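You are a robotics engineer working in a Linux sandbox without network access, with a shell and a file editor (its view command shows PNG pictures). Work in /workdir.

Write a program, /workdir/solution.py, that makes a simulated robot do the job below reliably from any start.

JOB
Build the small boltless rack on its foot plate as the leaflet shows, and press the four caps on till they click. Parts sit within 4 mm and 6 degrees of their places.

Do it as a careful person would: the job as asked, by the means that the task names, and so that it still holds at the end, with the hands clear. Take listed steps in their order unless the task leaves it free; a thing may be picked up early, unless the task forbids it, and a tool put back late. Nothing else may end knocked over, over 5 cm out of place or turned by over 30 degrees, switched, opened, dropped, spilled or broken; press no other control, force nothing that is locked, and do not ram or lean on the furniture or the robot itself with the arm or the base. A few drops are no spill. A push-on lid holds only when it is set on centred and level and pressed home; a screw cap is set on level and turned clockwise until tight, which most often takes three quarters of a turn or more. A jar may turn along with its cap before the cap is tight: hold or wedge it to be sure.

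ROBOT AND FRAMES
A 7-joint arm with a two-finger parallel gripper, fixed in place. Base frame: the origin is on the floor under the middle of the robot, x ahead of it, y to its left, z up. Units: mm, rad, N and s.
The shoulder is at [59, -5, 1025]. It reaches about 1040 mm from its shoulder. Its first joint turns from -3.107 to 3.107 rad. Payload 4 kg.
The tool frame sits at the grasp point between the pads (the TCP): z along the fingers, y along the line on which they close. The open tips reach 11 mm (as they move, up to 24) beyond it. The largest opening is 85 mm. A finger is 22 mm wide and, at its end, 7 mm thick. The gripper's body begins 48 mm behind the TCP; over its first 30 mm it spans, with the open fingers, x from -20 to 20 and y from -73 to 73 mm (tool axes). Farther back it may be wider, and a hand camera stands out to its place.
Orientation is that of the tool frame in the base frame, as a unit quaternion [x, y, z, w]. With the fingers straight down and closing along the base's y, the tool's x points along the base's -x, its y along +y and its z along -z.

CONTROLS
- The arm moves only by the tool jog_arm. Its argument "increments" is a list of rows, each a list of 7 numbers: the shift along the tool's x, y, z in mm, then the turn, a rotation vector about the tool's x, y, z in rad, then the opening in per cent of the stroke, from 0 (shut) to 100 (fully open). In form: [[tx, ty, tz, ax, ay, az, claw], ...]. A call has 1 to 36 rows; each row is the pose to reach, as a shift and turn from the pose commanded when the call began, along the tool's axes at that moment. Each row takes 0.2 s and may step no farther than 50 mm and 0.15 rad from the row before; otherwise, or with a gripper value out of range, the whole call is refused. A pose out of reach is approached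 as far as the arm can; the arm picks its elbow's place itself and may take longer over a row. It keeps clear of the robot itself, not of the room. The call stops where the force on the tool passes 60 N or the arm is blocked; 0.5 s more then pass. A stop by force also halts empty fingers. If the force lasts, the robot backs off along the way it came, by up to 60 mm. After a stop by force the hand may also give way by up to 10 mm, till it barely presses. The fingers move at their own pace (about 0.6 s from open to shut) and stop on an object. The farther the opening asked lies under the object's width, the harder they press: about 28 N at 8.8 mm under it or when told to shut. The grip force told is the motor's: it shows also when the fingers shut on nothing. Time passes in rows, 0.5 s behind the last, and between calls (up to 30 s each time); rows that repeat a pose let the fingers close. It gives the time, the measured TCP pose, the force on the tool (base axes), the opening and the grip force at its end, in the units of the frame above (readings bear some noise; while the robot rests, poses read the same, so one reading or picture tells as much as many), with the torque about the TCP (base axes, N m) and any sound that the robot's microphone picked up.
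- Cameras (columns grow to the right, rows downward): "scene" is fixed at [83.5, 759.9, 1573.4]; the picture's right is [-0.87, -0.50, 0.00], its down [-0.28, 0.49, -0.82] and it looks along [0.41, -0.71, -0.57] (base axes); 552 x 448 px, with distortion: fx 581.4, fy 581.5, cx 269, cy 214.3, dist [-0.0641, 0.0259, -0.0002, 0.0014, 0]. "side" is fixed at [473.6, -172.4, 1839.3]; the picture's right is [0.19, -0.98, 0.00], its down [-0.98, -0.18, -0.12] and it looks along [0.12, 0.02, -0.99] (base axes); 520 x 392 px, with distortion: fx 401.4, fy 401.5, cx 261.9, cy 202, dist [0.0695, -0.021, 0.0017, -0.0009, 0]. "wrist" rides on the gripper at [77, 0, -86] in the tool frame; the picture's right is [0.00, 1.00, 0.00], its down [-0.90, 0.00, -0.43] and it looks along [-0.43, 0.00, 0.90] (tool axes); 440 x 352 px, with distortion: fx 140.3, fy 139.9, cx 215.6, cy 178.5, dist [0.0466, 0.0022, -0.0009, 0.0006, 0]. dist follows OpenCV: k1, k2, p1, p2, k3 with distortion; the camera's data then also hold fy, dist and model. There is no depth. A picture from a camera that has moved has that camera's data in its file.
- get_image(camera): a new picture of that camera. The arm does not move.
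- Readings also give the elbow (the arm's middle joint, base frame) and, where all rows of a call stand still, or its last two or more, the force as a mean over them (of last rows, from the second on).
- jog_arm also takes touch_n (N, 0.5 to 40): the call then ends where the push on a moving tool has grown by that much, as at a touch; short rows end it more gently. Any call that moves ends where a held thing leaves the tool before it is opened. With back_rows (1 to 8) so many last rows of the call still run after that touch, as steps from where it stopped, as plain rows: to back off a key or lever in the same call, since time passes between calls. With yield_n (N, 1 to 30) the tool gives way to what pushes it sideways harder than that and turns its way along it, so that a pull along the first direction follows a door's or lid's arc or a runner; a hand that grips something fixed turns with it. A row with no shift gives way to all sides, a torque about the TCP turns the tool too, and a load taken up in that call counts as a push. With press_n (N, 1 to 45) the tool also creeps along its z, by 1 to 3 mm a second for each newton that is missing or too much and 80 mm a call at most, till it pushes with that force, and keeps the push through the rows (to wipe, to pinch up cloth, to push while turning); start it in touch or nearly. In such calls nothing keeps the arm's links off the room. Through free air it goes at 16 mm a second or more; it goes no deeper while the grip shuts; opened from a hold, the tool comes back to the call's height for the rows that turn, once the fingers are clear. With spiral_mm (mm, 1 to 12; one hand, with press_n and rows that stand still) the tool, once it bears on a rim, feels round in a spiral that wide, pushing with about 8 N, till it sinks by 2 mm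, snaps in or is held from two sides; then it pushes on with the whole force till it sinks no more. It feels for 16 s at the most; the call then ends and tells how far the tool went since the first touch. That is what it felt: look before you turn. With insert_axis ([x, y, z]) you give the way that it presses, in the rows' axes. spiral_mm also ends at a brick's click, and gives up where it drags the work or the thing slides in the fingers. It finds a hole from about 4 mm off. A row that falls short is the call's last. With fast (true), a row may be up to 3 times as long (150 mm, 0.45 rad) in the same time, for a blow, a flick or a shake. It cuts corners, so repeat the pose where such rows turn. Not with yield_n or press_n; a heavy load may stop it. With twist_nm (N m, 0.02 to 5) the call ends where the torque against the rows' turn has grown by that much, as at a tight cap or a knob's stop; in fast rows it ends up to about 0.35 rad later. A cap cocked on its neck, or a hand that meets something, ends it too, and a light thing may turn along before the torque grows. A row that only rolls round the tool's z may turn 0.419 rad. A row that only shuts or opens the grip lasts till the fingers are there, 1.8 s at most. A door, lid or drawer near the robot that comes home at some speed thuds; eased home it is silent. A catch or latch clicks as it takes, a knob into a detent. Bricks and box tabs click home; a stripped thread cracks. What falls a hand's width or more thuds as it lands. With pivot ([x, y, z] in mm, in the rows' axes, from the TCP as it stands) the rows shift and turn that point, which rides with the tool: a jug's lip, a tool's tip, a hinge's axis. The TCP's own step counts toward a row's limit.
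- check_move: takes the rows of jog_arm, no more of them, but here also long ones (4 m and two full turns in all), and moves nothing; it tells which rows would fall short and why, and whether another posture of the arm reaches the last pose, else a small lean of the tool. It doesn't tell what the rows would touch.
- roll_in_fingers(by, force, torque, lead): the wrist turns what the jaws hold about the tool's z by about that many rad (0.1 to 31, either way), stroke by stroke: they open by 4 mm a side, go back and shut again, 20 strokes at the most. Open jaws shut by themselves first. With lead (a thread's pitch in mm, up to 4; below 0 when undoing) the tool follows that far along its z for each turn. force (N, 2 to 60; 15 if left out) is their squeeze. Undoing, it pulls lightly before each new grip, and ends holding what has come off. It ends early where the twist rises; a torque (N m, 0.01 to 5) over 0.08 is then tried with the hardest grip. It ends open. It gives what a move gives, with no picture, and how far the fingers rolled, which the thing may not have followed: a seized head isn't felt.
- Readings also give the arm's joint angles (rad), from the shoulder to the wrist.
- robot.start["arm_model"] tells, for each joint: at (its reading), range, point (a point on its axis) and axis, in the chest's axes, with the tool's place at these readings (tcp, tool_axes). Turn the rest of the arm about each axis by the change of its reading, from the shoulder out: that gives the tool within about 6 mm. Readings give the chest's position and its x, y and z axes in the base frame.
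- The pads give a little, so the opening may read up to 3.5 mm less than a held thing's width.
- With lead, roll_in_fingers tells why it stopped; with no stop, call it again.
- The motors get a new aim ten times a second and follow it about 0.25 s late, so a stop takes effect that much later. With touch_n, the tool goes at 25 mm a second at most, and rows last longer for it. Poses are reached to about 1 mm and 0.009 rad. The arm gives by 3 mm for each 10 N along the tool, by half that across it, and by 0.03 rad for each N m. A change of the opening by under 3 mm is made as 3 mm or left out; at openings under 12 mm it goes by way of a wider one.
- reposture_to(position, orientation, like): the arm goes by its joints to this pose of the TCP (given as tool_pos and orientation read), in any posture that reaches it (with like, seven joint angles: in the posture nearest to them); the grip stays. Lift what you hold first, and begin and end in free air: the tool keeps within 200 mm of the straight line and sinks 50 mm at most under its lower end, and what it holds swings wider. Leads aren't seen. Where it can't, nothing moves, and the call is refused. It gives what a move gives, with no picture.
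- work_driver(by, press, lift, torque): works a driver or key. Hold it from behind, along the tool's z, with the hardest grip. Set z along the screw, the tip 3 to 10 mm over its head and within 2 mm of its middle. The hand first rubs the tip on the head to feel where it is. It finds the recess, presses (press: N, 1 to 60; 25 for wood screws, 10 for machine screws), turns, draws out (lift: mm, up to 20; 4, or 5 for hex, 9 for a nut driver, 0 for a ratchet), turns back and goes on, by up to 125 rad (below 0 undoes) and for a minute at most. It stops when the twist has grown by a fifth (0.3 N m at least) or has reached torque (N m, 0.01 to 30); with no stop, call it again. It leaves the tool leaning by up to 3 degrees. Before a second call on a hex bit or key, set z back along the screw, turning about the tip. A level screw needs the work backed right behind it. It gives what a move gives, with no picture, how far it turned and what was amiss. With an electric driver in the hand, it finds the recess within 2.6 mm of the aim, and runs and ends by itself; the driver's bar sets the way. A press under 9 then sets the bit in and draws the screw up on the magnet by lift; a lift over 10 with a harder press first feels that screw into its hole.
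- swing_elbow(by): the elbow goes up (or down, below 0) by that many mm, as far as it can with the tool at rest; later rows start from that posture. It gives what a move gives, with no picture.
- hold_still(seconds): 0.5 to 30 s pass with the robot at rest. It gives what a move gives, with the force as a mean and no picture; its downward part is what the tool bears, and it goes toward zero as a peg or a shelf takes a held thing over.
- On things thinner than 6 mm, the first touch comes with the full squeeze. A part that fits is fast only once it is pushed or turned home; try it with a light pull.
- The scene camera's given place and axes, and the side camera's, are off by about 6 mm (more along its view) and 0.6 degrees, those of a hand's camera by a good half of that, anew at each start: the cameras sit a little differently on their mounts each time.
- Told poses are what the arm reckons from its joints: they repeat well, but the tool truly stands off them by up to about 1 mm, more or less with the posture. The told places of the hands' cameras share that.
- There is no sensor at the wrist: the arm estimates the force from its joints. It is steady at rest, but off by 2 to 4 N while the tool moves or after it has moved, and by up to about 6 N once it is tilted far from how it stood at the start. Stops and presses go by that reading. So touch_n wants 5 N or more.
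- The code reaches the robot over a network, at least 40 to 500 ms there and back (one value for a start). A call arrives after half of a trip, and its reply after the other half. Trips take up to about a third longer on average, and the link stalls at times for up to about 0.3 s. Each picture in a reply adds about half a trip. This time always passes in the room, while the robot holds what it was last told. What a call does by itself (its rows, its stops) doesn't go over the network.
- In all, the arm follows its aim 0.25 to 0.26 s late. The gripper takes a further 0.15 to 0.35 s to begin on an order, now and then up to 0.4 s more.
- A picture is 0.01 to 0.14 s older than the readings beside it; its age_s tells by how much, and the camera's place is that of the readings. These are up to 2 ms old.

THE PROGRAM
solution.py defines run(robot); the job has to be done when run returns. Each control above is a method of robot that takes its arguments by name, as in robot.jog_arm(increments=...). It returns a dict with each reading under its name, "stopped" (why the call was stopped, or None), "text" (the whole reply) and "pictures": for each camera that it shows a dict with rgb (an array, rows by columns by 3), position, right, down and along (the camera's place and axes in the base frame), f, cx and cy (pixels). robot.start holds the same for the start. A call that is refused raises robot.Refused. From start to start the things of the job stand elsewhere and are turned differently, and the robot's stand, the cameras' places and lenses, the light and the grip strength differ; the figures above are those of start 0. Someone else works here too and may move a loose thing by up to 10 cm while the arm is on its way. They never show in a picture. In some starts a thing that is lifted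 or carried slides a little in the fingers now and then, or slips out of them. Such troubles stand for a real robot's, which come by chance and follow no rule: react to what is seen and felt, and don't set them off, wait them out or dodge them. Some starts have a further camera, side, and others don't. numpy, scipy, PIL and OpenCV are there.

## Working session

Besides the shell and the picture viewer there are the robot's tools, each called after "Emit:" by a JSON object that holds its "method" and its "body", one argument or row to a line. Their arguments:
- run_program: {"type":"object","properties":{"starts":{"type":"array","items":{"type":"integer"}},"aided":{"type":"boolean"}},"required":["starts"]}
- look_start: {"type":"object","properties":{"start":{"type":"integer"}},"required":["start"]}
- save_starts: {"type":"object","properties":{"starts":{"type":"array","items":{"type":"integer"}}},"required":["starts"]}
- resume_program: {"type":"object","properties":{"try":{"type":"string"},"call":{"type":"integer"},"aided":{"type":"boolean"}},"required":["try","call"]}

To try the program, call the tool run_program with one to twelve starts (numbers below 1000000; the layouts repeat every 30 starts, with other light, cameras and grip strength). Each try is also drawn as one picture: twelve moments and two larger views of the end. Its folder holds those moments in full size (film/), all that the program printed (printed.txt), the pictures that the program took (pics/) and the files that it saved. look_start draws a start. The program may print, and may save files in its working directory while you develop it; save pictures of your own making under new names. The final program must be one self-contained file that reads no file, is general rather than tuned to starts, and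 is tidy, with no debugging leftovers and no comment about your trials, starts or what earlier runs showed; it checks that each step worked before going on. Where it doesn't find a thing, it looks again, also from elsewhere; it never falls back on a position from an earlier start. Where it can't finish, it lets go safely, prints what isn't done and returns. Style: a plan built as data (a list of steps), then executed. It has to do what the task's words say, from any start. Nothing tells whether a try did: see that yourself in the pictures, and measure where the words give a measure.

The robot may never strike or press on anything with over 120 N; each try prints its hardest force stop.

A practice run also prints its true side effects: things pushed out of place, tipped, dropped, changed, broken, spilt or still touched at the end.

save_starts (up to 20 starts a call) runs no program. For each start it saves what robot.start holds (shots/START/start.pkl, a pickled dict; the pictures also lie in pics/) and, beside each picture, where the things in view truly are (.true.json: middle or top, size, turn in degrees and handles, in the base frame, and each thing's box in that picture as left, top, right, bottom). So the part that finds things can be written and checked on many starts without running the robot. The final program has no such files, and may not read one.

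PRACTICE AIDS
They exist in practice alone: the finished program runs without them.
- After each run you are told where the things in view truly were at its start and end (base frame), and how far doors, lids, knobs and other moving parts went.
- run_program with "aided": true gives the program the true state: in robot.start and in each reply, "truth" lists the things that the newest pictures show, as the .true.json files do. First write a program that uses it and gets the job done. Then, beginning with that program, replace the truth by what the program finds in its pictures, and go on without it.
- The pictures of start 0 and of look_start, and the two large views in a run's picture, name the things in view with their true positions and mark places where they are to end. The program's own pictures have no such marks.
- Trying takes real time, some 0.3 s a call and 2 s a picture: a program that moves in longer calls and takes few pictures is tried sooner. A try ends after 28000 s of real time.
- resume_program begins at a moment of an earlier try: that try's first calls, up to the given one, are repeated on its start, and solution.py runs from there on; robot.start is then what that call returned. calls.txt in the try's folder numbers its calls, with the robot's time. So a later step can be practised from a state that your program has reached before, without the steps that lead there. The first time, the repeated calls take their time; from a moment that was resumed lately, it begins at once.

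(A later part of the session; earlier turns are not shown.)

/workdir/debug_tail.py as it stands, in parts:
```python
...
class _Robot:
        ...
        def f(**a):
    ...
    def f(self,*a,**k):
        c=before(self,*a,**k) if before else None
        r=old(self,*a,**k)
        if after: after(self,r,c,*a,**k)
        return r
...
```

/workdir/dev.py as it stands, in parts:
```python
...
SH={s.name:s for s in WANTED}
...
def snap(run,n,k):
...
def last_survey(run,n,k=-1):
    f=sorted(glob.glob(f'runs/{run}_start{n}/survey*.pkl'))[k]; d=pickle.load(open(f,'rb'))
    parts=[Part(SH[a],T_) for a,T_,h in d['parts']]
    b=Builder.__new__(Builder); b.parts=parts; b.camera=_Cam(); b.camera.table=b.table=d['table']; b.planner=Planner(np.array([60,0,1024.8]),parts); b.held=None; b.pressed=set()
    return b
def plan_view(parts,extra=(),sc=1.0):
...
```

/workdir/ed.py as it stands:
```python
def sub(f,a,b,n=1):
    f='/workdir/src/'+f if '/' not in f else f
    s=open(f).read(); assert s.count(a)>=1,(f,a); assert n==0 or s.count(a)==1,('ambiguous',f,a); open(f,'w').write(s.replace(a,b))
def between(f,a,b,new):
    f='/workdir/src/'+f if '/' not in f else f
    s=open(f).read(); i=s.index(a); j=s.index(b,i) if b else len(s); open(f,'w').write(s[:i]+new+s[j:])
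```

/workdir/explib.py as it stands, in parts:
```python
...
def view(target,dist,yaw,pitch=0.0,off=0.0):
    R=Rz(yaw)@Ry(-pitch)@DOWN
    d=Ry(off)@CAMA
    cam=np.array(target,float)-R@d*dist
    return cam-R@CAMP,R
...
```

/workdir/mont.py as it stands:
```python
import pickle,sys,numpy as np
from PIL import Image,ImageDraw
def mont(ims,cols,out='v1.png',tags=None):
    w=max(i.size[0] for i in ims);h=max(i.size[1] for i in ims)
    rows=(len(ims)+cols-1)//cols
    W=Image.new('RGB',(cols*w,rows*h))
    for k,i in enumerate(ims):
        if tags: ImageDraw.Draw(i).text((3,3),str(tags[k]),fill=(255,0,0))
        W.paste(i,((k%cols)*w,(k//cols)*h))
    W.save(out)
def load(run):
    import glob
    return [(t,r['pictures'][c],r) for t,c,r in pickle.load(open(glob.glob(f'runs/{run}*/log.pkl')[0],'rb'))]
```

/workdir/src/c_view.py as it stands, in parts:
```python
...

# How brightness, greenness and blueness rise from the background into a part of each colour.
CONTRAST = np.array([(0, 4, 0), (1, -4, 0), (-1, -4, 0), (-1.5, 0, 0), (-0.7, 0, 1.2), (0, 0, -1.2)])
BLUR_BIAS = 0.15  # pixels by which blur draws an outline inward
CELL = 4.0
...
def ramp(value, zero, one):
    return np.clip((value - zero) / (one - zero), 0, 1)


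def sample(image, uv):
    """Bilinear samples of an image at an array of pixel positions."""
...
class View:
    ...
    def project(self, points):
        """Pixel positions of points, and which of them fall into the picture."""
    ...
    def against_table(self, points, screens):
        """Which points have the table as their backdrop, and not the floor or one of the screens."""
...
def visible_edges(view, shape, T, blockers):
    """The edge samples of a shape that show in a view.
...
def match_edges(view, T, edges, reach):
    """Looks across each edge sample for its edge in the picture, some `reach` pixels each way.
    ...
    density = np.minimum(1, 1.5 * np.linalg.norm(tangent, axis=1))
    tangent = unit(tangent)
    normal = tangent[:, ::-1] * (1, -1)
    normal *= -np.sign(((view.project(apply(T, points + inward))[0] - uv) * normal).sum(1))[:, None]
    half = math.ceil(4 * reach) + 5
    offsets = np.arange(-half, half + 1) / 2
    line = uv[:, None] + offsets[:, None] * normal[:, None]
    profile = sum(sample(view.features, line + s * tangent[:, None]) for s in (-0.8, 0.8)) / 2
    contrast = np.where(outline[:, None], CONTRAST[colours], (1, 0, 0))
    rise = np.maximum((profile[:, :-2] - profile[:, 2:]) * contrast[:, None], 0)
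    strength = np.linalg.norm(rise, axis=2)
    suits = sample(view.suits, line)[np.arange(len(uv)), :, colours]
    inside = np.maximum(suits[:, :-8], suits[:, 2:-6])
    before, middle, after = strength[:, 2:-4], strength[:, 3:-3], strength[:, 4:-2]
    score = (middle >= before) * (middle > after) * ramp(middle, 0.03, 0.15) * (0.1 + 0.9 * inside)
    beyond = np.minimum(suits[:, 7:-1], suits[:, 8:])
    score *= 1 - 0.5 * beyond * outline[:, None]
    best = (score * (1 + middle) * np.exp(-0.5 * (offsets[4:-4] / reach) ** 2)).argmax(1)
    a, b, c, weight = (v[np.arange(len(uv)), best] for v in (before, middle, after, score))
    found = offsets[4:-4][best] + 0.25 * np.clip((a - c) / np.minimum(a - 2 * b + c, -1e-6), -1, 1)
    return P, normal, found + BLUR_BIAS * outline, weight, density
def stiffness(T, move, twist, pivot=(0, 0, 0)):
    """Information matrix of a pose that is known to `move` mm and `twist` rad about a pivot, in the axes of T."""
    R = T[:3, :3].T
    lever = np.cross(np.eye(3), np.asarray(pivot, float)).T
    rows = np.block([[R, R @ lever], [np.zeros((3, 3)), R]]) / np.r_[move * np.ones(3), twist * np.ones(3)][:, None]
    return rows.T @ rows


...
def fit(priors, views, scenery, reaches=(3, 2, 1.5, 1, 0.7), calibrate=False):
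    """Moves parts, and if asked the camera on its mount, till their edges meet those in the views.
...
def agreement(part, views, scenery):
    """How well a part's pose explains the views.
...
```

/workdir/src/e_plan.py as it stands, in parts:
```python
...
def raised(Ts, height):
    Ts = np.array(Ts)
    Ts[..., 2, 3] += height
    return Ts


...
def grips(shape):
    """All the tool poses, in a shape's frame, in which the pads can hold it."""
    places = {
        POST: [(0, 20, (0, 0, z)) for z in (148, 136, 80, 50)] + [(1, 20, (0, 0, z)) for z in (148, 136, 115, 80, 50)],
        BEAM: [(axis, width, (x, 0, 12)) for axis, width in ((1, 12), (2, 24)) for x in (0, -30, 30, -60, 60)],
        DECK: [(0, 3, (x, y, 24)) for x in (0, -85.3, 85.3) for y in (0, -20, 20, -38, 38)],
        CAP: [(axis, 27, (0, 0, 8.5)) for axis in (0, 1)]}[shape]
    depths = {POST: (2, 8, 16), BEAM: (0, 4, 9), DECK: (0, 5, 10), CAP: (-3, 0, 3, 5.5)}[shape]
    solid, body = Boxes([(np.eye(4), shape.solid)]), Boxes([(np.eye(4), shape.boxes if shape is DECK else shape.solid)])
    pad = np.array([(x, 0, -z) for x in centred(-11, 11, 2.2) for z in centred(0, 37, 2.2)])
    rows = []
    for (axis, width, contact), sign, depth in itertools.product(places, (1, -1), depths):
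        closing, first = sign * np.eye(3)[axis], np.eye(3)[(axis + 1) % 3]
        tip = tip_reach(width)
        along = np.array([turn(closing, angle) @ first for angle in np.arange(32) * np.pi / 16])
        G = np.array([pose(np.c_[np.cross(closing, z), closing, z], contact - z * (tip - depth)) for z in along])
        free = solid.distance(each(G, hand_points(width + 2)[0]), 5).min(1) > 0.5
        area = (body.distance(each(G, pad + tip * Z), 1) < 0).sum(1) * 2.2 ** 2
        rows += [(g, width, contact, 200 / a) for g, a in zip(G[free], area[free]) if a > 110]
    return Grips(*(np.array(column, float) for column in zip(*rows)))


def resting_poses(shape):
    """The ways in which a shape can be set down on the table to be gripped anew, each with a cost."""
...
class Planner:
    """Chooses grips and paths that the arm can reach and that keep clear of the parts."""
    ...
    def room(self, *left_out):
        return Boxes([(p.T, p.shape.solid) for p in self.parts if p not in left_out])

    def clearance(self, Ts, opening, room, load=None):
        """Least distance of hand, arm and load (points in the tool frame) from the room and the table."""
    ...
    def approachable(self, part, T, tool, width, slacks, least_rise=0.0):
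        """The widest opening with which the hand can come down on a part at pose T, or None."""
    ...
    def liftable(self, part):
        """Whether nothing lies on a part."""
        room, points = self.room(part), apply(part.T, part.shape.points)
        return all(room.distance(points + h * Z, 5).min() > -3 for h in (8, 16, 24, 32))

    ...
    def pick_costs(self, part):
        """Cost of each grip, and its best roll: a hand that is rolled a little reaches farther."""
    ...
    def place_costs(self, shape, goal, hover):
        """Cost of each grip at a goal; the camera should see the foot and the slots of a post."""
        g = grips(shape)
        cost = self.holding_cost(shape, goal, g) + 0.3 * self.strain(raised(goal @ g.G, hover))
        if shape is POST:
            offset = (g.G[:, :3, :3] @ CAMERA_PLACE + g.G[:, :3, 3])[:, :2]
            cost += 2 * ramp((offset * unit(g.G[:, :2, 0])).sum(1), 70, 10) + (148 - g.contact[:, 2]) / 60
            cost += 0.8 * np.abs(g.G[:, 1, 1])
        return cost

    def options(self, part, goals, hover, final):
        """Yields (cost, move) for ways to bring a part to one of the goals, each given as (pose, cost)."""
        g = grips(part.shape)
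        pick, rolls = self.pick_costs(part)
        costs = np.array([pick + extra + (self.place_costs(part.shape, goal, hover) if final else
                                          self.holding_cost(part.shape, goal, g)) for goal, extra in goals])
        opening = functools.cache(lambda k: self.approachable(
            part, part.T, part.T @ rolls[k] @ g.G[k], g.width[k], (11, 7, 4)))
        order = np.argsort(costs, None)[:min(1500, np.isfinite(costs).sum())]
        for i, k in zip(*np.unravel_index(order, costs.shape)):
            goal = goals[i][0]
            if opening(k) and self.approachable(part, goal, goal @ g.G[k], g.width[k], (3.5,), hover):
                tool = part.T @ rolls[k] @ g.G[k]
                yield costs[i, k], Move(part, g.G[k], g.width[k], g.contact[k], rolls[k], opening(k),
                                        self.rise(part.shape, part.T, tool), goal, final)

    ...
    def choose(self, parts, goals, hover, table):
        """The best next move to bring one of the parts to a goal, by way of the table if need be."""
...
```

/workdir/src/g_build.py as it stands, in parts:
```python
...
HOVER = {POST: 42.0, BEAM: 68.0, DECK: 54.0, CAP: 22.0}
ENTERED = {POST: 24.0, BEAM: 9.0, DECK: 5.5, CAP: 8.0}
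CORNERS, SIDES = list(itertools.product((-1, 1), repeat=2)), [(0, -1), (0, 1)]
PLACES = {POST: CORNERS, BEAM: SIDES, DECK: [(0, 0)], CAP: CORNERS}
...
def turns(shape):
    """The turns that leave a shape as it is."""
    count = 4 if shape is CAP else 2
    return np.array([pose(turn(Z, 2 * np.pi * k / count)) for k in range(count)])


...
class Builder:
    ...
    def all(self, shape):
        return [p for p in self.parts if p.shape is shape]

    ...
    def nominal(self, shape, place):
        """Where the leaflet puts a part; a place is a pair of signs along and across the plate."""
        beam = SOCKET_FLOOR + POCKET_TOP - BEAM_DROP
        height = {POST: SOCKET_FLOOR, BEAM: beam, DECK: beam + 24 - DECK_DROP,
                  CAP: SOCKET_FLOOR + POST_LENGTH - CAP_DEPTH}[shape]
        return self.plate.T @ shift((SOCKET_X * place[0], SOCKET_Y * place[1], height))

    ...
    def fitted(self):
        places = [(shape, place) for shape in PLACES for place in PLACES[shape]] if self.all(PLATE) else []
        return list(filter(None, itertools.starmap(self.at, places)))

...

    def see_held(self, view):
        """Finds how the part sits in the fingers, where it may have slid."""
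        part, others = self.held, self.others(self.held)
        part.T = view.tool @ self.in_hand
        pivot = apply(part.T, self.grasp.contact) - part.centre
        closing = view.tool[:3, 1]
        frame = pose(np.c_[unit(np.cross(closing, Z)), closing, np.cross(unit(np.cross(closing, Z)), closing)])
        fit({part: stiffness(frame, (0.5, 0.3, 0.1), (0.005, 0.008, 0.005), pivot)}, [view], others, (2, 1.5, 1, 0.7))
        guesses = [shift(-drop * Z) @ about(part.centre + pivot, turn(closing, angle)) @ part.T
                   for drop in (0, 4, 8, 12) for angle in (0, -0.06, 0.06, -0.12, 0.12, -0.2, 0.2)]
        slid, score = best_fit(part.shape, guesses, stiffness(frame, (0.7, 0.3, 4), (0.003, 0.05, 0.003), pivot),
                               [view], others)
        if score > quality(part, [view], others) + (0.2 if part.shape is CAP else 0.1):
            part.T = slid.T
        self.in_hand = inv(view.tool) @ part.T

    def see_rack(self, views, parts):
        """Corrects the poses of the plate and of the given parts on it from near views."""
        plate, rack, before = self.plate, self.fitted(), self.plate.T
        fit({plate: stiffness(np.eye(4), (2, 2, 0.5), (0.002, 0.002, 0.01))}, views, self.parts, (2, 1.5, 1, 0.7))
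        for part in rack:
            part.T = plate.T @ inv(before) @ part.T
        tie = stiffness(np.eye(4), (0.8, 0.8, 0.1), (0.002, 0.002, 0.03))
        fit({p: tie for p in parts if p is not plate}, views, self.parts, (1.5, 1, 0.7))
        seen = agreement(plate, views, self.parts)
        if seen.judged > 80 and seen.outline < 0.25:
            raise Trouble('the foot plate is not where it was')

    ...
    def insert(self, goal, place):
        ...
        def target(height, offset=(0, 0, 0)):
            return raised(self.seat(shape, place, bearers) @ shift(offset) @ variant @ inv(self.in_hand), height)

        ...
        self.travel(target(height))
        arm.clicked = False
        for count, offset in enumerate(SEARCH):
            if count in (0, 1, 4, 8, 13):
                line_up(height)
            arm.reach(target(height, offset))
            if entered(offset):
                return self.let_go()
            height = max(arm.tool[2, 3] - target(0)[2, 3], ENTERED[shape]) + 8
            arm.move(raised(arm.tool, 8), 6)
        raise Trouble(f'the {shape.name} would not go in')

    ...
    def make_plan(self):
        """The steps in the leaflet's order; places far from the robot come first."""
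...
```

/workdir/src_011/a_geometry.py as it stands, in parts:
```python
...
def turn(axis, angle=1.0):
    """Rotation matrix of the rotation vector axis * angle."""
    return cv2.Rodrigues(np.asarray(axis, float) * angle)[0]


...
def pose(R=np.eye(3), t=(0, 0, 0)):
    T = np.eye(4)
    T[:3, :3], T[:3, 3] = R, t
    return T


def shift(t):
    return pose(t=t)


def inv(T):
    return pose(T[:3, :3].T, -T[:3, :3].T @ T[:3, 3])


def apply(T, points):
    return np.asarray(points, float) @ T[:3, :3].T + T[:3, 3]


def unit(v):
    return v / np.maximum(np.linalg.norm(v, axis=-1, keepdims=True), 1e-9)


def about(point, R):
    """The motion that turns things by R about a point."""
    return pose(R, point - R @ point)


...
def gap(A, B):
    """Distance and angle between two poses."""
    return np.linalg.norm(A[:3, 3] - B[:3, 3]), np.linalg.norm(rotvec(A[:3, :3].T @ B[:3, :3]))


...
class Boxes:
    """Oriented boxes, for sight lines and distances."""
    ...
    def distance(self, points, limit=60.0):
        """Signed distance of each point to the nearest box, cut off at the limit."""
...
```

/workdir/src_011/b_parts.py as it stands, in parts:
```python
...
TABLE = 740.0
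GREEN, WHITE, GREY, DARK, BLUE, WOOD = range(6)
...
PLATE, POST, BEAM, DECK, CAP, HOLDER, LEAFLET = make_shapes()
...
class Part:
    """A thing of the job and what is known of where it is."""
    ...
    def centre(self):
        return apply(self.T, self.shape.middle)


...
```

View /workdir/v1.png

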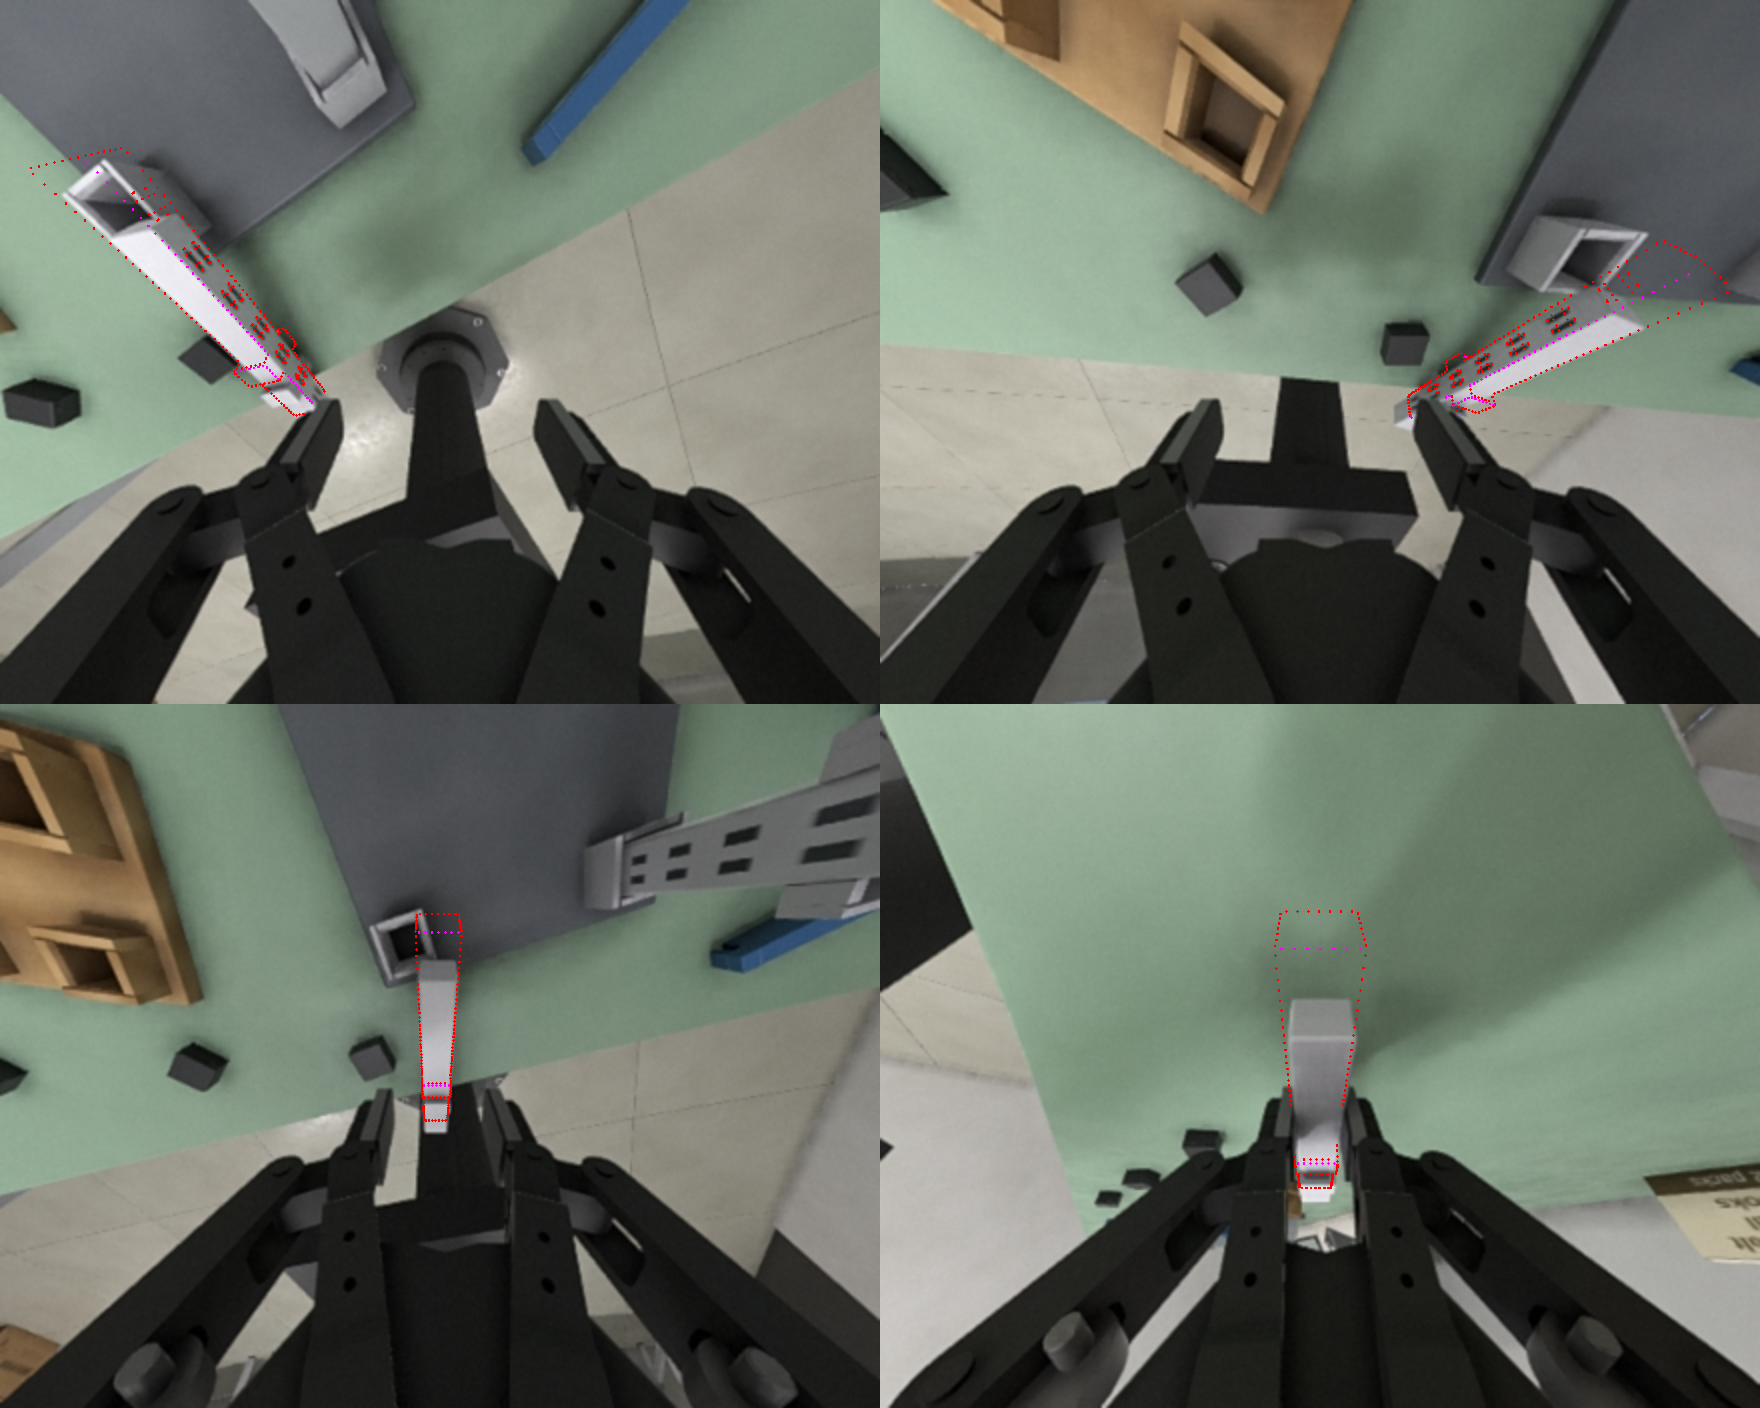

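```bash
cd /workdir; cat > e1.py <<'E'
from ed import *
sub('c_view.py','''# How brightness, greenness and blueness rise from the background into a part of each colour.
CONTRAST = np.array([(0, 4, 0), (1, -4, 0), (-1, -4, 0), (-1.5, 0, 0), (-0.7, 0, 1.2), (0, 0, -1.2)])
''','''# How much a rise, and a fall, of brightness, greenness and blueness speak for the outline of a part of each colour.
RISES = np.array([(0, 4, 0), (1, 0, 0), (0, 0, 0), (0, 0, 0), (0, 0, 1.2), (0, 0, 0)])
FALLS = np.array([(0, 0, 0), (0.6, 4, 0), (1, 4, 0), (1.5, 0, 0), (0.7, 0, 0), (0, 0, 1.2)])
SHADE=0.8
''')
sub('c_view.py','''    contrast = np.where(outline[:, None], CONTRAST[colours], (1, 0, 0))
    rise = np.maximum((profile[:, :-2] - profile[:, 2:]) * contrast[:, None], 0)
    strength = np.linalg.norm(rise, axis=2)
    suits = sample(view.suits, line)[np.arange(len(uv)), :, colours]
''','''    change = profile[:, :-2] - profile[:, 2:]
    rises, falls = np.where(outline[:, None], RISES[colours], (1, 0, 0)), outline[:, None] * FALLS[colours]
    strength = np.linalg.norm(np.maximum(change * rises[:, None], -change * falls[:, None]), axis=2)
    suits = sample(view.suits, line)
    suits[..., WHITE] = np.maximum(suits[..., WHITE], SHADE * suits[..., GREY])  # white in the shade
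    suits = suits[np.arange(len(uv)), :, colours]
''')
E
python e1.py; cat > theld.py <<'E'
exec(open('/workdir/dev.py').read())
D=pickle.load(open('/tmp/held.pkl','rb'))
data=[]
for o in D:
    if o[3]=='post' and o[6] and np.abs(o[4]).max()<2.6 and abs(o[5])<2: data.append((o,snap(o[0],o[1],o[2])))
for sh,fl in ((0,0),(0.8,0),(0,0.6),(0.8,0.6),(1,1)):
    SHADE=sh; FALLS[1,0]=fl; Q=[];E=[];W=[]
    for o,(v,parts,held,s) in data:
        p=Part(POST,held.T); others=[q for q in parts if q is not held]
        pivot=apply(p.T,s['contact'])-p.centre; closing=v.tool[:3,1]; frame=pose(np.c_[unit(np.cross(closing,Z)),closing,np.cross(unit(np.cross(closing,Z)),closing)])
        fit({p:stiffness(frame,(0.5,0.3,0.1),(0.005,0.008,0.005),pivot)},[v],others,(2,1.5,1,0.7))
        Q.append(agreement(p,[v],others).outline); E.append(np.linalg.norm((held.centre+o[4]-p.centre)[:2]))
        W.append(agreement(Part(POST,shift(5*closing)@p.T),[v],others).outline)
    print(sh,fl,len(Q),'q',np.percentile(Q,(0,5,25,50)),'wrong',np.percentile(W,(50,90)),'err',np.percentile(E,(50,90,100)))
E
python theld.py
```

```text
0 0 84 q [0.24 0.39 0.58 0.67] wrong [0.12 0.18] err [0.9  1.5  2.07]
0.8 0 84 q [0.24 0.38 0.58 0.67] wrong [0.13 0.18] err [0.89 1.51 2.07]
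0 0.6 84 q [0.3  0.44 0.63 0.73] wrong [0.16 0.21] err [0.89 1.51 2.07]
0.8 0.6 84 q [0.29 0.48 0.64 0.76] wrong [0.18 0.24] err [0.86 1.48 2.07]
1 1 84 q [0.32 0.5  0.66 0.78] wrong [0.22 0.27] err [0.89 1.48 2.05]
```

```bash
cd /workdir; cat > t1.py <<'E'
exec(open('/workdir/dev.py').read())
v,parts,held,s=snap('012',17,35)
B=Boxes([(p.T,p.shape.boxes) for p in parts])
e=visible_edges(v,POST,held.T,B); P,n,f,w,d=match_edges(v,held.T,e,1.0); uv=v.project(P)[0]
t=v.against_table(P,Boxes([]))
for i in range(0,len(P),3): print(uv[i].round(),e[0][i].round(),'f %.1f w %.2f'%(f[i],w[i]),t[i],end=' | ')
print(); print(v.rgb[150,205:234].astype(int).T)
print(v.suits[150,219],v.suits[180,219])
E
python t1.py
```

```text
[226. 135.] [10. -9.  0.] f 0.9 w 0.59 True | [218. 135.] [10.  0.  0.] f 1.5 w 0.82 True | [211. 135.] [10.  9.  0.] f 0.8 w 0.55 True | [227. 140.] [ 10. -10.   8.] f 0.4 w 0.58 True | [227. 146.] [ 10. -10.  17.] f 0.2 w 0.80 True | [228. 152.] [ 10. -10.  26.] f -0.0 w 0.55 True | [228. 159.] [ 10. -10.  35.] f 0.4 w 0.52 True | [229. 166.] [ 10. -10.  44.] f 0.1 w 0.45 False | [229. 173.] [ 10. -10.  53.] f -0.2 w 0.45 False | [229. 181.] [ 10. -10.  62.] f 0.0 w 0.48 False | [230. 190.] [ 10. -10.  71.] f -0.2 w 0.19 False | [209. 140.] [10. 10.  8.] f -0.1 w 0.54 True | [209. 146.] [10. 10. 17.] f -0.2 w 0.55 True | [209. 152.] [10. 10. 26.] f -0.3 w 0.50 True | [209. 159.] [10. 10. 35.] f -0.6 w 0.62 True | [208. 166.] [10. 10. 44.] f 0.2 w 0.86 False | [208. 173.] [10. 10. 53.] f 0.1 w 0.87 False | [208. 181.] [10. 10. 62.] f 0.6 w 0.82 False | [208. 190.] [10. 10. 71.] f 0.3 w 0.80 False | [231. 221.] [ 18.  -9. 100.] f 2.0 w 0.00 False | [219. 221.] [ 18.   0. 100.] f 2.1 w 0.61 False | [208. 221.] [ 18.   9. 100.] f 2.2 w 0.02 False | [220. 242.] [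 16.   0. 114.] f -1.5 w 0.79 False | [234. 231.] [ 18. -10. 107.] f -0.3 w 0.02 False | [206. 231.] [ 18.  10. 107.] f -0.6 w 0.05 False | [206. 243.] [ 12.  10. 114.] f -0.4 w 0.23 False | [234. 242.] [ 14. -10. 114.] f -0.7 w 0.08 False | 
[[135 135 137 138 129 106 102 104 105 106 107 106 106 104 105 106 105 106 107 106 105 102 104 135 142 140 139 137 138]
 [155 155 157 155 141 114 106 106 108 108 109 108 108 106 107 108 107 108 108 108 107 105 111 149 161 160 159 157 158]
 [136 137 139 140 130 106 103 104 106 107 107 106 106 105 106 106 105 106 107 107 106 102 104 136 145 142 139 138 139]]
[0.   0.79 1.   0.   0.   0.   1.  ] [0.   0.84 1.   0.   0.   0.   1.  ]
```

```bash
cd /workdir; cat > e1.py <<'E'
from ed import *
sub('c_view.py','SHADE=0.8\n','')
sub('c_view.py','SHADE *','0.8 *')
E
python e1.py; cat > theld.py <<'E'
exec(open('/workdir/dev.py').read())
D=pickle.load(open('/tmp/held.pkl','rb')); name=sys.argv[1]; rng=np.random.default_rng(0)
R=[]
for o in [o for o in D if o[3]==name and o[6] and np.abs(o[4]).max()<2.6 and abs(o[5])<2][::int(sys.argv[2])]:
    v,parts,held,s=snap(o[0],o[1],o[2]); others=[q for q in parts if q is not held]; sh=held.shape
    closing=v.tool[:3,1]; frame=pose(np.c_[unit(np.cross(closing,Z)),closing,np.cross(unit(np.cross(closing,Z)),closing)])
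    T0=shift(o[4])@held.T; grip=apply(held.T,s['contact']); far={'post':24,'beam':12,'deck':12,'cap':8}[name]
    for trial in range(3):
        d,a=(0,0) if trial==0 else (rng.uniform(3,far),rng.choice([0,1])*rng.uniform(-.17,.17))
        # the prior is what the pose would have been before the slide
        prior=inv(shift(-d*Z)@about(grip+d*Z*0,turn(closing,a)))@held.T
        p=Part(sh,prior); pivot=grip-p.centre; t=time.time()
        fit({p:stiffness(frame,(0.5,0.3,0.1),(0.005,0.008,0.005),pivot)},[v],others,(2,1.5,1,0.7))
        base=(p.T,agreement(p,[v],others)); C=[]
        for drop in np.arange(0,far+5,4):
            for ang in (0,-.06,.06,-.12,.12,-.18,.18):
                q=Part(sh,shift(-drop*Z)@about(grip,turn(closing,ang))@prior)
                fit({q:stiffness(frame,(0.7,0.3,3),(0.003,0.04,0.003),grip-q.centre)},[v],others,(3,2,1.5,1,.7))
                C.append((q.T,agreement(q,[v],others)))
        R.append(dict(o=o,d=d,a=a,truth=held.T,T0=T0,prior=prior,base=(base[0],tuple(base[1])),C=[(T,tuple(x)) for T,x in C],t=time.time()-t))
pickle.dump(R,open(f'/tmp/held_{name}.pkl','wb')); print(name,len(R),np.mean([r['t'] for r in R]))
E
export OMP_NUM_THREADS=1 OPENBLAS_NUM_THREADS=1; (python theld.py post 1; python theld.py deck 1) & (python theld.py beam 1; python theld.py cap 2); wait
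```

```text
beam 108 0.31156304147508407
cap 78 0.20590261006966615
post 252 0.6980299779347011
deck 51 0.49053404845443427
```

```bash
cd /workdir; cat > eheld.py <<'E'
exec(open('/workdir/dev.py').read())
KEY={'post':[(0,0,0)],'beam':[(-107,0,2),(107,0,2)],'deck':[(-108,70,8),(108,-70,8),(108,70,8)],'cap':[(0,0,0)]}
def err(T,r,name):
    d=apply(T,KEY[name])-apply(r['truth'],KEY[name]); return np.linalg.norm(d[:,:2],axis=1).max(),np.abs(d[:,2]).max()
def qual(a): return a[0]*ramp(a[1],.2,.6)*ramp(a[2],5,25)
def old(r,name):
    T,a=max(r['C'],key=lambda c:qual(c[1])); return T if qual(a)>qual(r['base'][1])+(.2 if name=='cap' else .1) else r['base'][0]
def mk(c0,margin,least,pa=0,pb=0):
    def f(r,name):
        def g(c): return c[1][2]*(c[1][0]-c0-pb*c[1][3])-pa*gap(c[0],r['prior'])[1]
        T,a=max(r['C'],key=g); return T if g((T,a))>g(r['base'])+margin and a[0]>least else r['base'][0]
    return f
def mk2(margin,least,k,pa=0):
    def f(r,name):
        def g(c): return (c[1][0]*c[1][2]+.3*k)/(c[1][2]+k)-c[1][3]-pa*gap(c[0],r['prior'])[1]
        T,a=max(r['C'],key=g); return T if g((T,a))>g(r['base'])+margin and a[0]>least else r['base'][0]
    return f
for name in sys.argv[1:]:
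    R=pickle.load(open(f'/tmp/held_{name}.pkl','rb'))
    for tag,f in [('none',lambda r,n:r['base'][0]),('old',old),('gain.4 8',mk(.4,8,.5)),('gain.4 8 pa50',mk(.4,8,.5,50)),('gain.3 10 pa50 bare',mk(.3,10,.5,50,1)),('r .1 20',mk2(.1,.5,20)),('r .1 20 pa.5',mk2(.1,.5,20,.5)),('r .08 40 pa.5',mk2(.08,.5,40,.5)),('r .08 20 pa1',mk2(.08,.5,20,1))]:
        E=np.array([err(f(r,name),r,name) for r in R]); z=np.array([r['d']==0 for r in R]); ro=np.array([r['a']!=0 for r in R])
        bad=(E[:,0]>2.5)|(E[:,1]>4)
        print(name,'%-20s'%tag,'false %d/%d'%(bad[z].sum(),z.sum()),'missed straight %d/%d'%(bad[~z&~ro].sum(),(~z&~ro).sum()),'turned %d/%d'%(bad[ro].sum(),ro.sum()))
E
python eheld.py post beam deck cap
```

```text
post none                 false 0/84 missed straight 77/87 turned 81/81
post old                  false 1/84 missed straight 6/87 turned 7/81
post gain.4 8             false 0/84 missed straight 6/87 turned 9/81
post gain.4 8 pa50        false 0/84 missed straight 4/87 turned 8/81
post gain.3 10 pa50 bare  false 0/84 missed straight 4/87 turned 9/81
post r .1 20              false 0/84 missed straight 7/87 turned 9/81
post r .1 20 pa.5         false 0/84 missed straight 5/87 turned 10/81
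post r .08 40 pa.5        false 0/84 missed straight 5/87 turned 10/81
post r .08 20 pa1         false 0/84 missed straight 5/87 turned 11/81
beam none                 false 0/36 missed straight 32/38 turned 34/34
beam old                  false 0/36 missed straight 11/38 turned 20/34
beam gain.4 8             false 1/36 missed straight 17/38 turned 18/34
beam gain.4 8 pa50        false 1/36 missed straight 5/38 turned 25/34
beam gain.3 10 pa50 bare  false 0/36 missed straight 5/38 turned 23/34
beam r .1 20              false 0/36 missed straight 11/38 turned 19/34
beam r .1 20 pa.5         false 0/36 missed straight 5/38 turned 25/34
beam r .08 40 pa.5        false 0/36 missed straight 5/38 turned 26/34
beam r .08 20 pa1         false 0/36 missed straight 3/38 turned 27/34
deck none                 false 0/17 missed straight 15/20 turned 14/14
deck old                  false 1/17 missed straight 3/20 turned 1/14
deck gain.4 8             false 2/17 missed straight 4/20 turned 2/14
deck gain.4 8 pa50        false 2/17 missed straight 3/20 turned 2/14
deck gain.3 10 pa50 bare  false 2/17 missed straight 3/20 turned 2/14
deck r .1 20              false 0/17 missed straight 3/20 turned 2/14
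deck r .1 20 pa.5         false 0/17 missed straight 3/20 turned 2/14
deck r .08 40 pa.5        false 0/17 missed straight 3/20 turned 2/14
deck r .08 20 pa1         false 1/17 missed straight 3/20 turned 3/14
cap none                 false 0/26 missed straight 21/29 turned 20/23
cap old                  false 2/26 missed straight 2/29 turned 4/23
cap gain.4 8             false 0/26 missed straight 4/29 turned 4/23
cap gain.4 8 pa50        false 0/26 missed straight 2/29 turned 4/23
cap gain.3 10 pa50 bare  false 0/26 missed straight 2/29 turned 5/23
cap r .1 20              false 1/26 missed straight 3/29 turned 4/23
cap r .1 20 pa.5         false 0/26 missed straight 2/29 turned 2/23
cap r .08 40 pa.5        false 1/26 missed straight 2/29 turned 2/23
cap r .08 20 pa1         false 1/26 missed straight 2/29 turned 2/23
```

```bash
cd /workdir; cat > t1.py <<'E'
exec(open('/workdir/dev.py').read())
b=last_survey('012',17); pl=b.planner; shape=CAP
plan_view(b.parts,sc=1.2).crop((200,200,900,800)).save('v1.png')
for p in b.all(shape):
    if p in b.fitted(): continue
    g=grips(shape); c,rolls=pl.pick_costs(p); ok=np.flatnonzero(np.isfinite(c))
    ap=[k for k in ok if pl.approachable(p,p.T,p.T@rolls[k]@g.G[k],g.width[k],(11,7,4))]
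    print(p.centre,p.T[:3,2],p.T[:3,0],'liftable',pl.liftable(p),'reach',len(ok),'appr',len(ap),len(g.G))
    for k in ok[:60:4]:
        tool=p.T@rolls[k]@g.G[k]; print(np.round(tool[:3,2],2),np.round(tool[:3,0],2),pl.clearance(np.array([raised(tool,h) for h in (0,20,40,60)]),35,pl.room(p)))
E
python t1.py
```

```text
[635.98  18.79 753.41] [-0.35 -0.94 -0.  ] [ 0.94 -0.35  0.  ] liftable True reach 88 appr 0 512
[-0.14 -0.82 -0.55] [ 0.19  0.52 -0.83] [-19.19  -4.87   3.48  11.89]
[-0.07 -0.18 -0.98] [ 0.34  0.92 -0.19] [-0.97  2.57 15.25 26.  ]
[ 0.19  0.52 -0.83] [0.29 0.78 0.56] [-15.25  -8.46  -9.3   -9.79]
[-0.25 -0.66 -0.71] [ 0.25  0.66 -0.71] [-11.03   1.81   7.99  26.  ]
[ 0.  0. -1.] [0.35 0.94 0.  ] [-1.75  2.84 14.52 26.  ]
[ 0.25  0.66 -0.71] [0.25 0.66 0.71] [-33.29 -15.7   -8.53  -9.92]
[-0.19 -0.52 -0.83] [ 0.29  0.78 -0.56] [-6.58  2.17  7.67 26.  ]
[ 0.07  0.18 -0.98] [0.34 0.92 0.2 ] [-4.06 -4.   -1.77 13.5 ]
[ 0.29  0.78 -0.56] [0.19 0.52 0.83] [-55.65 -47.35 -29.2  -19.3 ]
[-0.13 -0.36 -0.92] [ 0.32  0.87 -0.38] [-5.02  2.26  6.94 25.38]
[ 0.13  0.36 -0.92] [0.32 0.87 0.38] [-9.2  -9.06 -9.91 -3.69]
[ 0.29  0.78 -0.56] [-0.19 -0.52 -0.83] [-59.   -44.   -29.9  -18.19]
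[ 0.07  0.18 -0.98] [-0.34 -0.92 -0.2 ] [-6.7  -9.21 -4.02  8.85]
[-0.19 -0.52 -0.83] [-0.29 -0.78  0.56] [-5.74  2.18 10.86 26.  ]
[ 0.25  0.66 -0.71] [-0.25 -0.66 -0.71] [-33.29 -15.7   -8.53  -9.89]
```

View /workdir/v1.png

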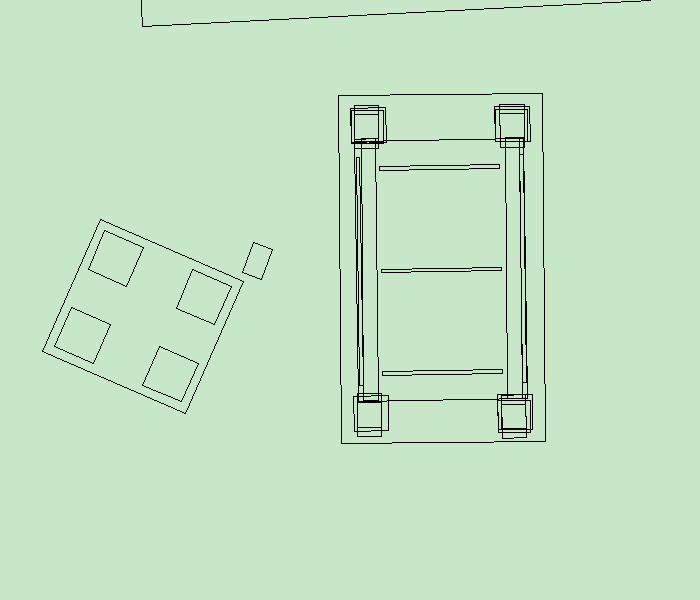

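```bash
cd /workdir; cat > e1.py <<'E'
from ed import *
between('e_plan.py','    places = {','    solid, body =','''    places = {
        POST: [(axis, 20, (0, 0, z)) for axis in (0, 1) for z in (148, 136, 80, 50, 20)] + [(1, 20, (0, 0, 115))],
        BEAM: [(axis, width, (x, 0, 12)) for axis, width in ((1, 12), (2, 24)) for x in (0, -30, 30, -60, 60, -88, 88)],
        DECK: [(0, 3, (x, y, 24)) for x in (0, -85.3, 85.3) for y in (0, -20, 20, -38, 38)],
        CAP: [(axis, width, (0, 0, 8.5)) for axis, width in ((0, 27), (1, 27), (2, 17))]}[shape]
    depths = {POST: (-3, 2, 8, 16), BEAM: (-5, 0, 4, 9), DECK: (0, 5, 10), CAP: (-6, -3, 0, 3, 5.5)}[shape]
''')
sub('e_plan.py','g.width[k], (11, 7, 4)))','g.width[k], (11, 7, 4, 2.5)))')
sub('e_plan.py','''            cost += 2 * ramp((offset * unit(g.G[:, :2, 0])).sum(1), 70, 10) + (148 - g.contact[:, 2]) / 60
            cost += 0.8 * np.abs(g.G[:, 1, 1])
''','''            cost += 2 * ramp((offset * unit(g.G[:, :2, 0])).sum(1), 70, 10) + np.abs(g.contact[:, 2] - 134) / 25
            cost += 0.8 * np.abs(g.G[:, 1, 1])
''')
between('g_build.py','    def see_held(','    def see_rack(','''    def see_held(self, view):
        """Finds how the part sits in the fingers, where it may have slid down and turned."""
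        part, others = self.held, self.others(self.held)
        before, closing = view.tool @ self.in_hand, view.tool[:3, 1]
        pivot, across = apply(before, self.grasp.contact), unit(np.cross(closing, Z))
        frame = pose(np.c_[across, closing, np.cross(across, closing)])
        swing = 0.003 if part.shape is CAP else 0.04  # a cap is too small to show its tilt

        def trial(drop, angle, move, twist, reaches):
            guess = Part(part.shape, shift(-drop * Z) @ about(pivot, turn(closing, angle)) @ before)
            fit({guess: stiffness(frame, move, twist, pivot - guess.centre)}, [view], others, reaches)
            seen = agreement(guess, [view], others)
            score = (seen.outline * seen.judged + 6) / (seen.judged + 20) - seen.bare - gap(guess.T, before)[1] / 2
            return score, seen.outline, guess.T

        score, _, part.T = trial(0, 0, (0.5, 0.3, 0.1), (0.005, 0.008, 0.005), (2, 1.5, 1, 0.7))
        slides = itertools.product(range(0, SLIDE[part.shape], 4), (0,) if part.shape is CAP else 0.06 * np.arange(-3, 4))
        better, outline, slid = max((trial(drop, angle, (0.7, 0.3, 3), (0.003, swing, 0.003), (3, 2, 1.5, 1, 0.7))
                                     for drop, angle in slides), key=lambda result: result[0])
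        if better > score + 0.1 and outline > 0.5:
            part.T = slid
        self.in_hand = inv(view.tool) @ part.T

''')
sub('g_build.py','''ENTERED = {POST: 24.0, BEAM: 9.0, DECK: 5.5, CAP: 8.0}
''','''ENTERED = {POST: 17.0, BEAM: 9.0, DECK: 5.5, CAP: 8.0}
SLIDE = {POST: 34, BEAM: 18, DECK: 18, CAP: 14}  # how far a part can slide down in the fingers and still be held
''')
sub('g_build.py','''            height = max(arm.tool[2, 3] - target(0)[2, 3], ENTERED[shape]) + 8
''','''            height = max(arm.tool[2, 3] - target(0)[2, 3], ENTERED[shape]) + 8
''')
E
python e1.py; cat > tdrop.py <<'E'
exec(open('/workdir/dev.py').read())
rng=np.random.default_rng(int(sys.argv[1])); N=int(sys.argv[2])
runs=[re_ for re_ in sorted(glob.glob('runs/01[0-2]_start*/survey*.pkl'))]
first={}
for f in runs: first.setdefault(f.split('/')[1],f)
first=[k for k,f in first.items() if len(pickle.load(open(f,'rb'))['parts'])==14]
def goals_for(b,shape,place):
    seat=b.nominal(shape,place); tips=0.08*np.arange(-5,6) if shape is BEAM else (0,)
    return [(seat@S@about(5*Z,turn(X,tip)),2*(tip!=0)+12*abs(tip)) for S in turns(shape) for tip in tips]
fails=[]
for it in range(N):
    k=first[rng.integers(len(first))]; b=last_survey(k[:3],int(k[9:]),0); pl=b.planner
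    steps=[s for s in b.make_plan() if s.action=='put']; i=rng.integers(len(steps))
    for s in steps[:i]:
        p=next(p for p in b.all(s.shape) if p not in b.fitted()); p.T=b.nominal(s.shape,s.place)
    s=steps[i]; p=next(p for p in b.all(s.shape) if p not in b.fitted()); a=p.centre; c=b.nominal(s.shape,s.place)[:3,3]
    rests=resting_poses(s.shape); room=pl.room(p)
    for _ in range(300):
        xy=a+(c-a)*rng.uniform()+rng.normal(0,35,3); T=pose(turn(Z,rng.uniform(0,7)),(*xy[:2],0))@rests[rng.integers(12 if s.shape is POST else 0,len(rests))][0]
        ok=[h for h in (0,12.3,148.5) if room.distance(apply(raised(T,h),s.shape.points)).min()>0 and (h==0 or room.distance(apply(raised(T,h),s.shape.middle)*(1,1,0)+(0,0,TABLE+h-2))<0)]
        if ok: T=raised(T,ok[-1]); break
    else: continue
    p.T=T0=T; hops=[]; t=time.time()
    for _ in range(5):
        m=pl.choose([p],goals_for(b,s.shape,s.place),HOVER[s.shape],b.table)
        if m is None: hops.append('NONE'); break
        p.T=m.goal; hops.append('F' if m.final else 's')
        if m.final: break
    print(k,s.title,np.round(T0[:3,3]),'up',np.round(T0[2,:3]),''.join(hops),'%.0fs'%(time.time()-t),flush=True)
    if hops[-1]!='F': p.T=T0; fails.append((k,s.title,s.place,[(q.shape.name,q.T) for q in b.parts],b.parts.index(p),b.table))
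pickle.dump(fails,open(f'/tmp/fails{sys.argv[1]}.pkl','wb'))
E
export OMP_NUM_THREADS=1 OPENBLAS_NUM_THREADS=1; (timeout 560 python tdrop.py 1 50 > /tmp/d1.txt 2>&1) & timeout 560 python tdrop.py 2 50 > /tmp/d2.txt 2>&1; wait; cat /tmp/d[12].txt | awk '{print $(NF-1)}' | sort | uniq -c; grep -h -E "NONE|sss" /tmp/d[12].txt; cat /tmp/d[12].txt | awk '{print $NF}' | sort -n | tail -3
```

```text
     47 F
     19 NONE
     23 sF
      9 ssF
      2 sssss
011_start17 hook in beam 2 [ 629. -123.  758.] up [ 0. -1.  0.] NONE 2s
010_start11 hook in beam 1 [ 490. -384.  746.] up [ 0. -1.  0.] NONE 1s
010_start0 set cap 1 on [ 668. -216.  766.] up [0. 1. 0.] NONE 1s
010_start1 hook in beam 2 [ 496. -465.  746.] up [0. 1. 0.] NONE 1s
011_start17 hook in beam 2 [ 481. -308.  746.] up [0. 1. 0.] sssss 6s
010_start9 stand post 4 [604. -55. 750.] up [0. 1. 0.] NONE 2s
012_start24 set cap 1 on [ 586. -215.  752.] up [0. 0. 1.] NONE 1s
011_start13 stand post 4 [484. 199. 750.] up [ 0. -1.  0.] NONE 2s
012_start17 set cap 1 on [564. -76. 752.] up [0. 0. 1.] NONE 1s
011_start17 hook in beam 1 [ 598. -204.  758.] up [0. 1. 0.] NONE 2s
012_start17 hook in beam 2 [ 557. -252.  746.] up [ 0. -1.  0.] sssss 17s
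010_start0 set cap 4 on [814.  22. 757.] up [ 0.  0. -1.] NONE 1s
012_start24 set cap 1 on [ 473. -149.  766.] up [ 0. -1.  0.] NONE 1s
011_start5 set cap 3 on [ 485. -212.  769.] up [ 0.  0. -1.] NONE 1s
012_start24 set cap 2 on [ 494. -175.  766.] up [1. 0. 0.] NONE 1s
012_start18 hook in beam 2 [ 412. -267.  764.] up [ 0.  0. -1.] NONE 1s
011_start13 set cap 3 on [564. -96. 752.] up [0. 0. 1.] NONE 1s
010_start9 hook in beam 1 [ 716. -203.  758.] up [ 0. -1.  0.] NONE 1s
012_start12 stand post 2 [ 719. -108.  750.] up [0. 1. 0.] NONE 1s
011_start22 set cap 4 on [666. -27. 754.] up [0. 1. 0.] NONE 1s
012_start22 hook in beam 1 [ 793. -149.  758.] up [ 0. -1.  0.] NONE 0s
6s
8s
17s
```

```bash
cd /workdir; grep -h beam /tmp/d[12].txt | awk '{print $(NF-1)}' | sort | uniq -c; cat > t1.py <<'E'
exec(open('/workdir/dev.py').read())
F=[f for k in (1,2) for f in pickle.load(open(f'/tmp/fails{k}.pkl','rb'))]; ims=[]
for k,title,place,P,i,table in F:
    parts=[Part(SH[a],T) for a,T in P]; p=parts[i]; pl=Planner(np.array([60,0,1024.8]),parts)
    if p.shape is BEAM or (p.shape is CAP and np.linalg.norm((p.centre-parts[0].centre)[:2])<100): continue
    g=grips(p.shape); c,rolls=pl.pick_costs(p); ok=np.flatnonzero(np.isfinite(c))
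    ap=[k for k in ok if pl.approachable(p,p.T,p.T@rolls[k]@g.G[k],g.width[k],(11,7,4,2.5))]
    print(k,title,p.centre,'reach',len(ok),'appr',len(ap),pl.liftable(p))
    im=plan_view([q for q in parts if q is not p],[(p.T,p.shape.solid)]); x,y=400-p.centre[1],1020-p.centre[0]
    ims.append(im.crop((x-220,y-200,x+220,y+200)))
mont(ims,3)
E
python t1.py
```

```text
      6 F
      7 NONE
      2 sssss
010_start9 stand post 4 [626.6  22.1 750. ] reach 384 appr 75 True
011_start13 stand post 4 [523.82 129.98 750.  ] reach 384 appr 146 True
010_start0 set cap 4 on [813.64  22.02 748.5 ] reach 88 appr 14 True
011_start5 set cap 3 on [ 484.93 -211.88  760.8 ] reach 153 appr 0 True
012_start12 stand post 2 [ 661.49 -163.01  750.  ] reach 328 appr 71 True
011_start22 set cap 4 on [673.51 -29.78 753.5 ] reach 154 appr 12 True
```

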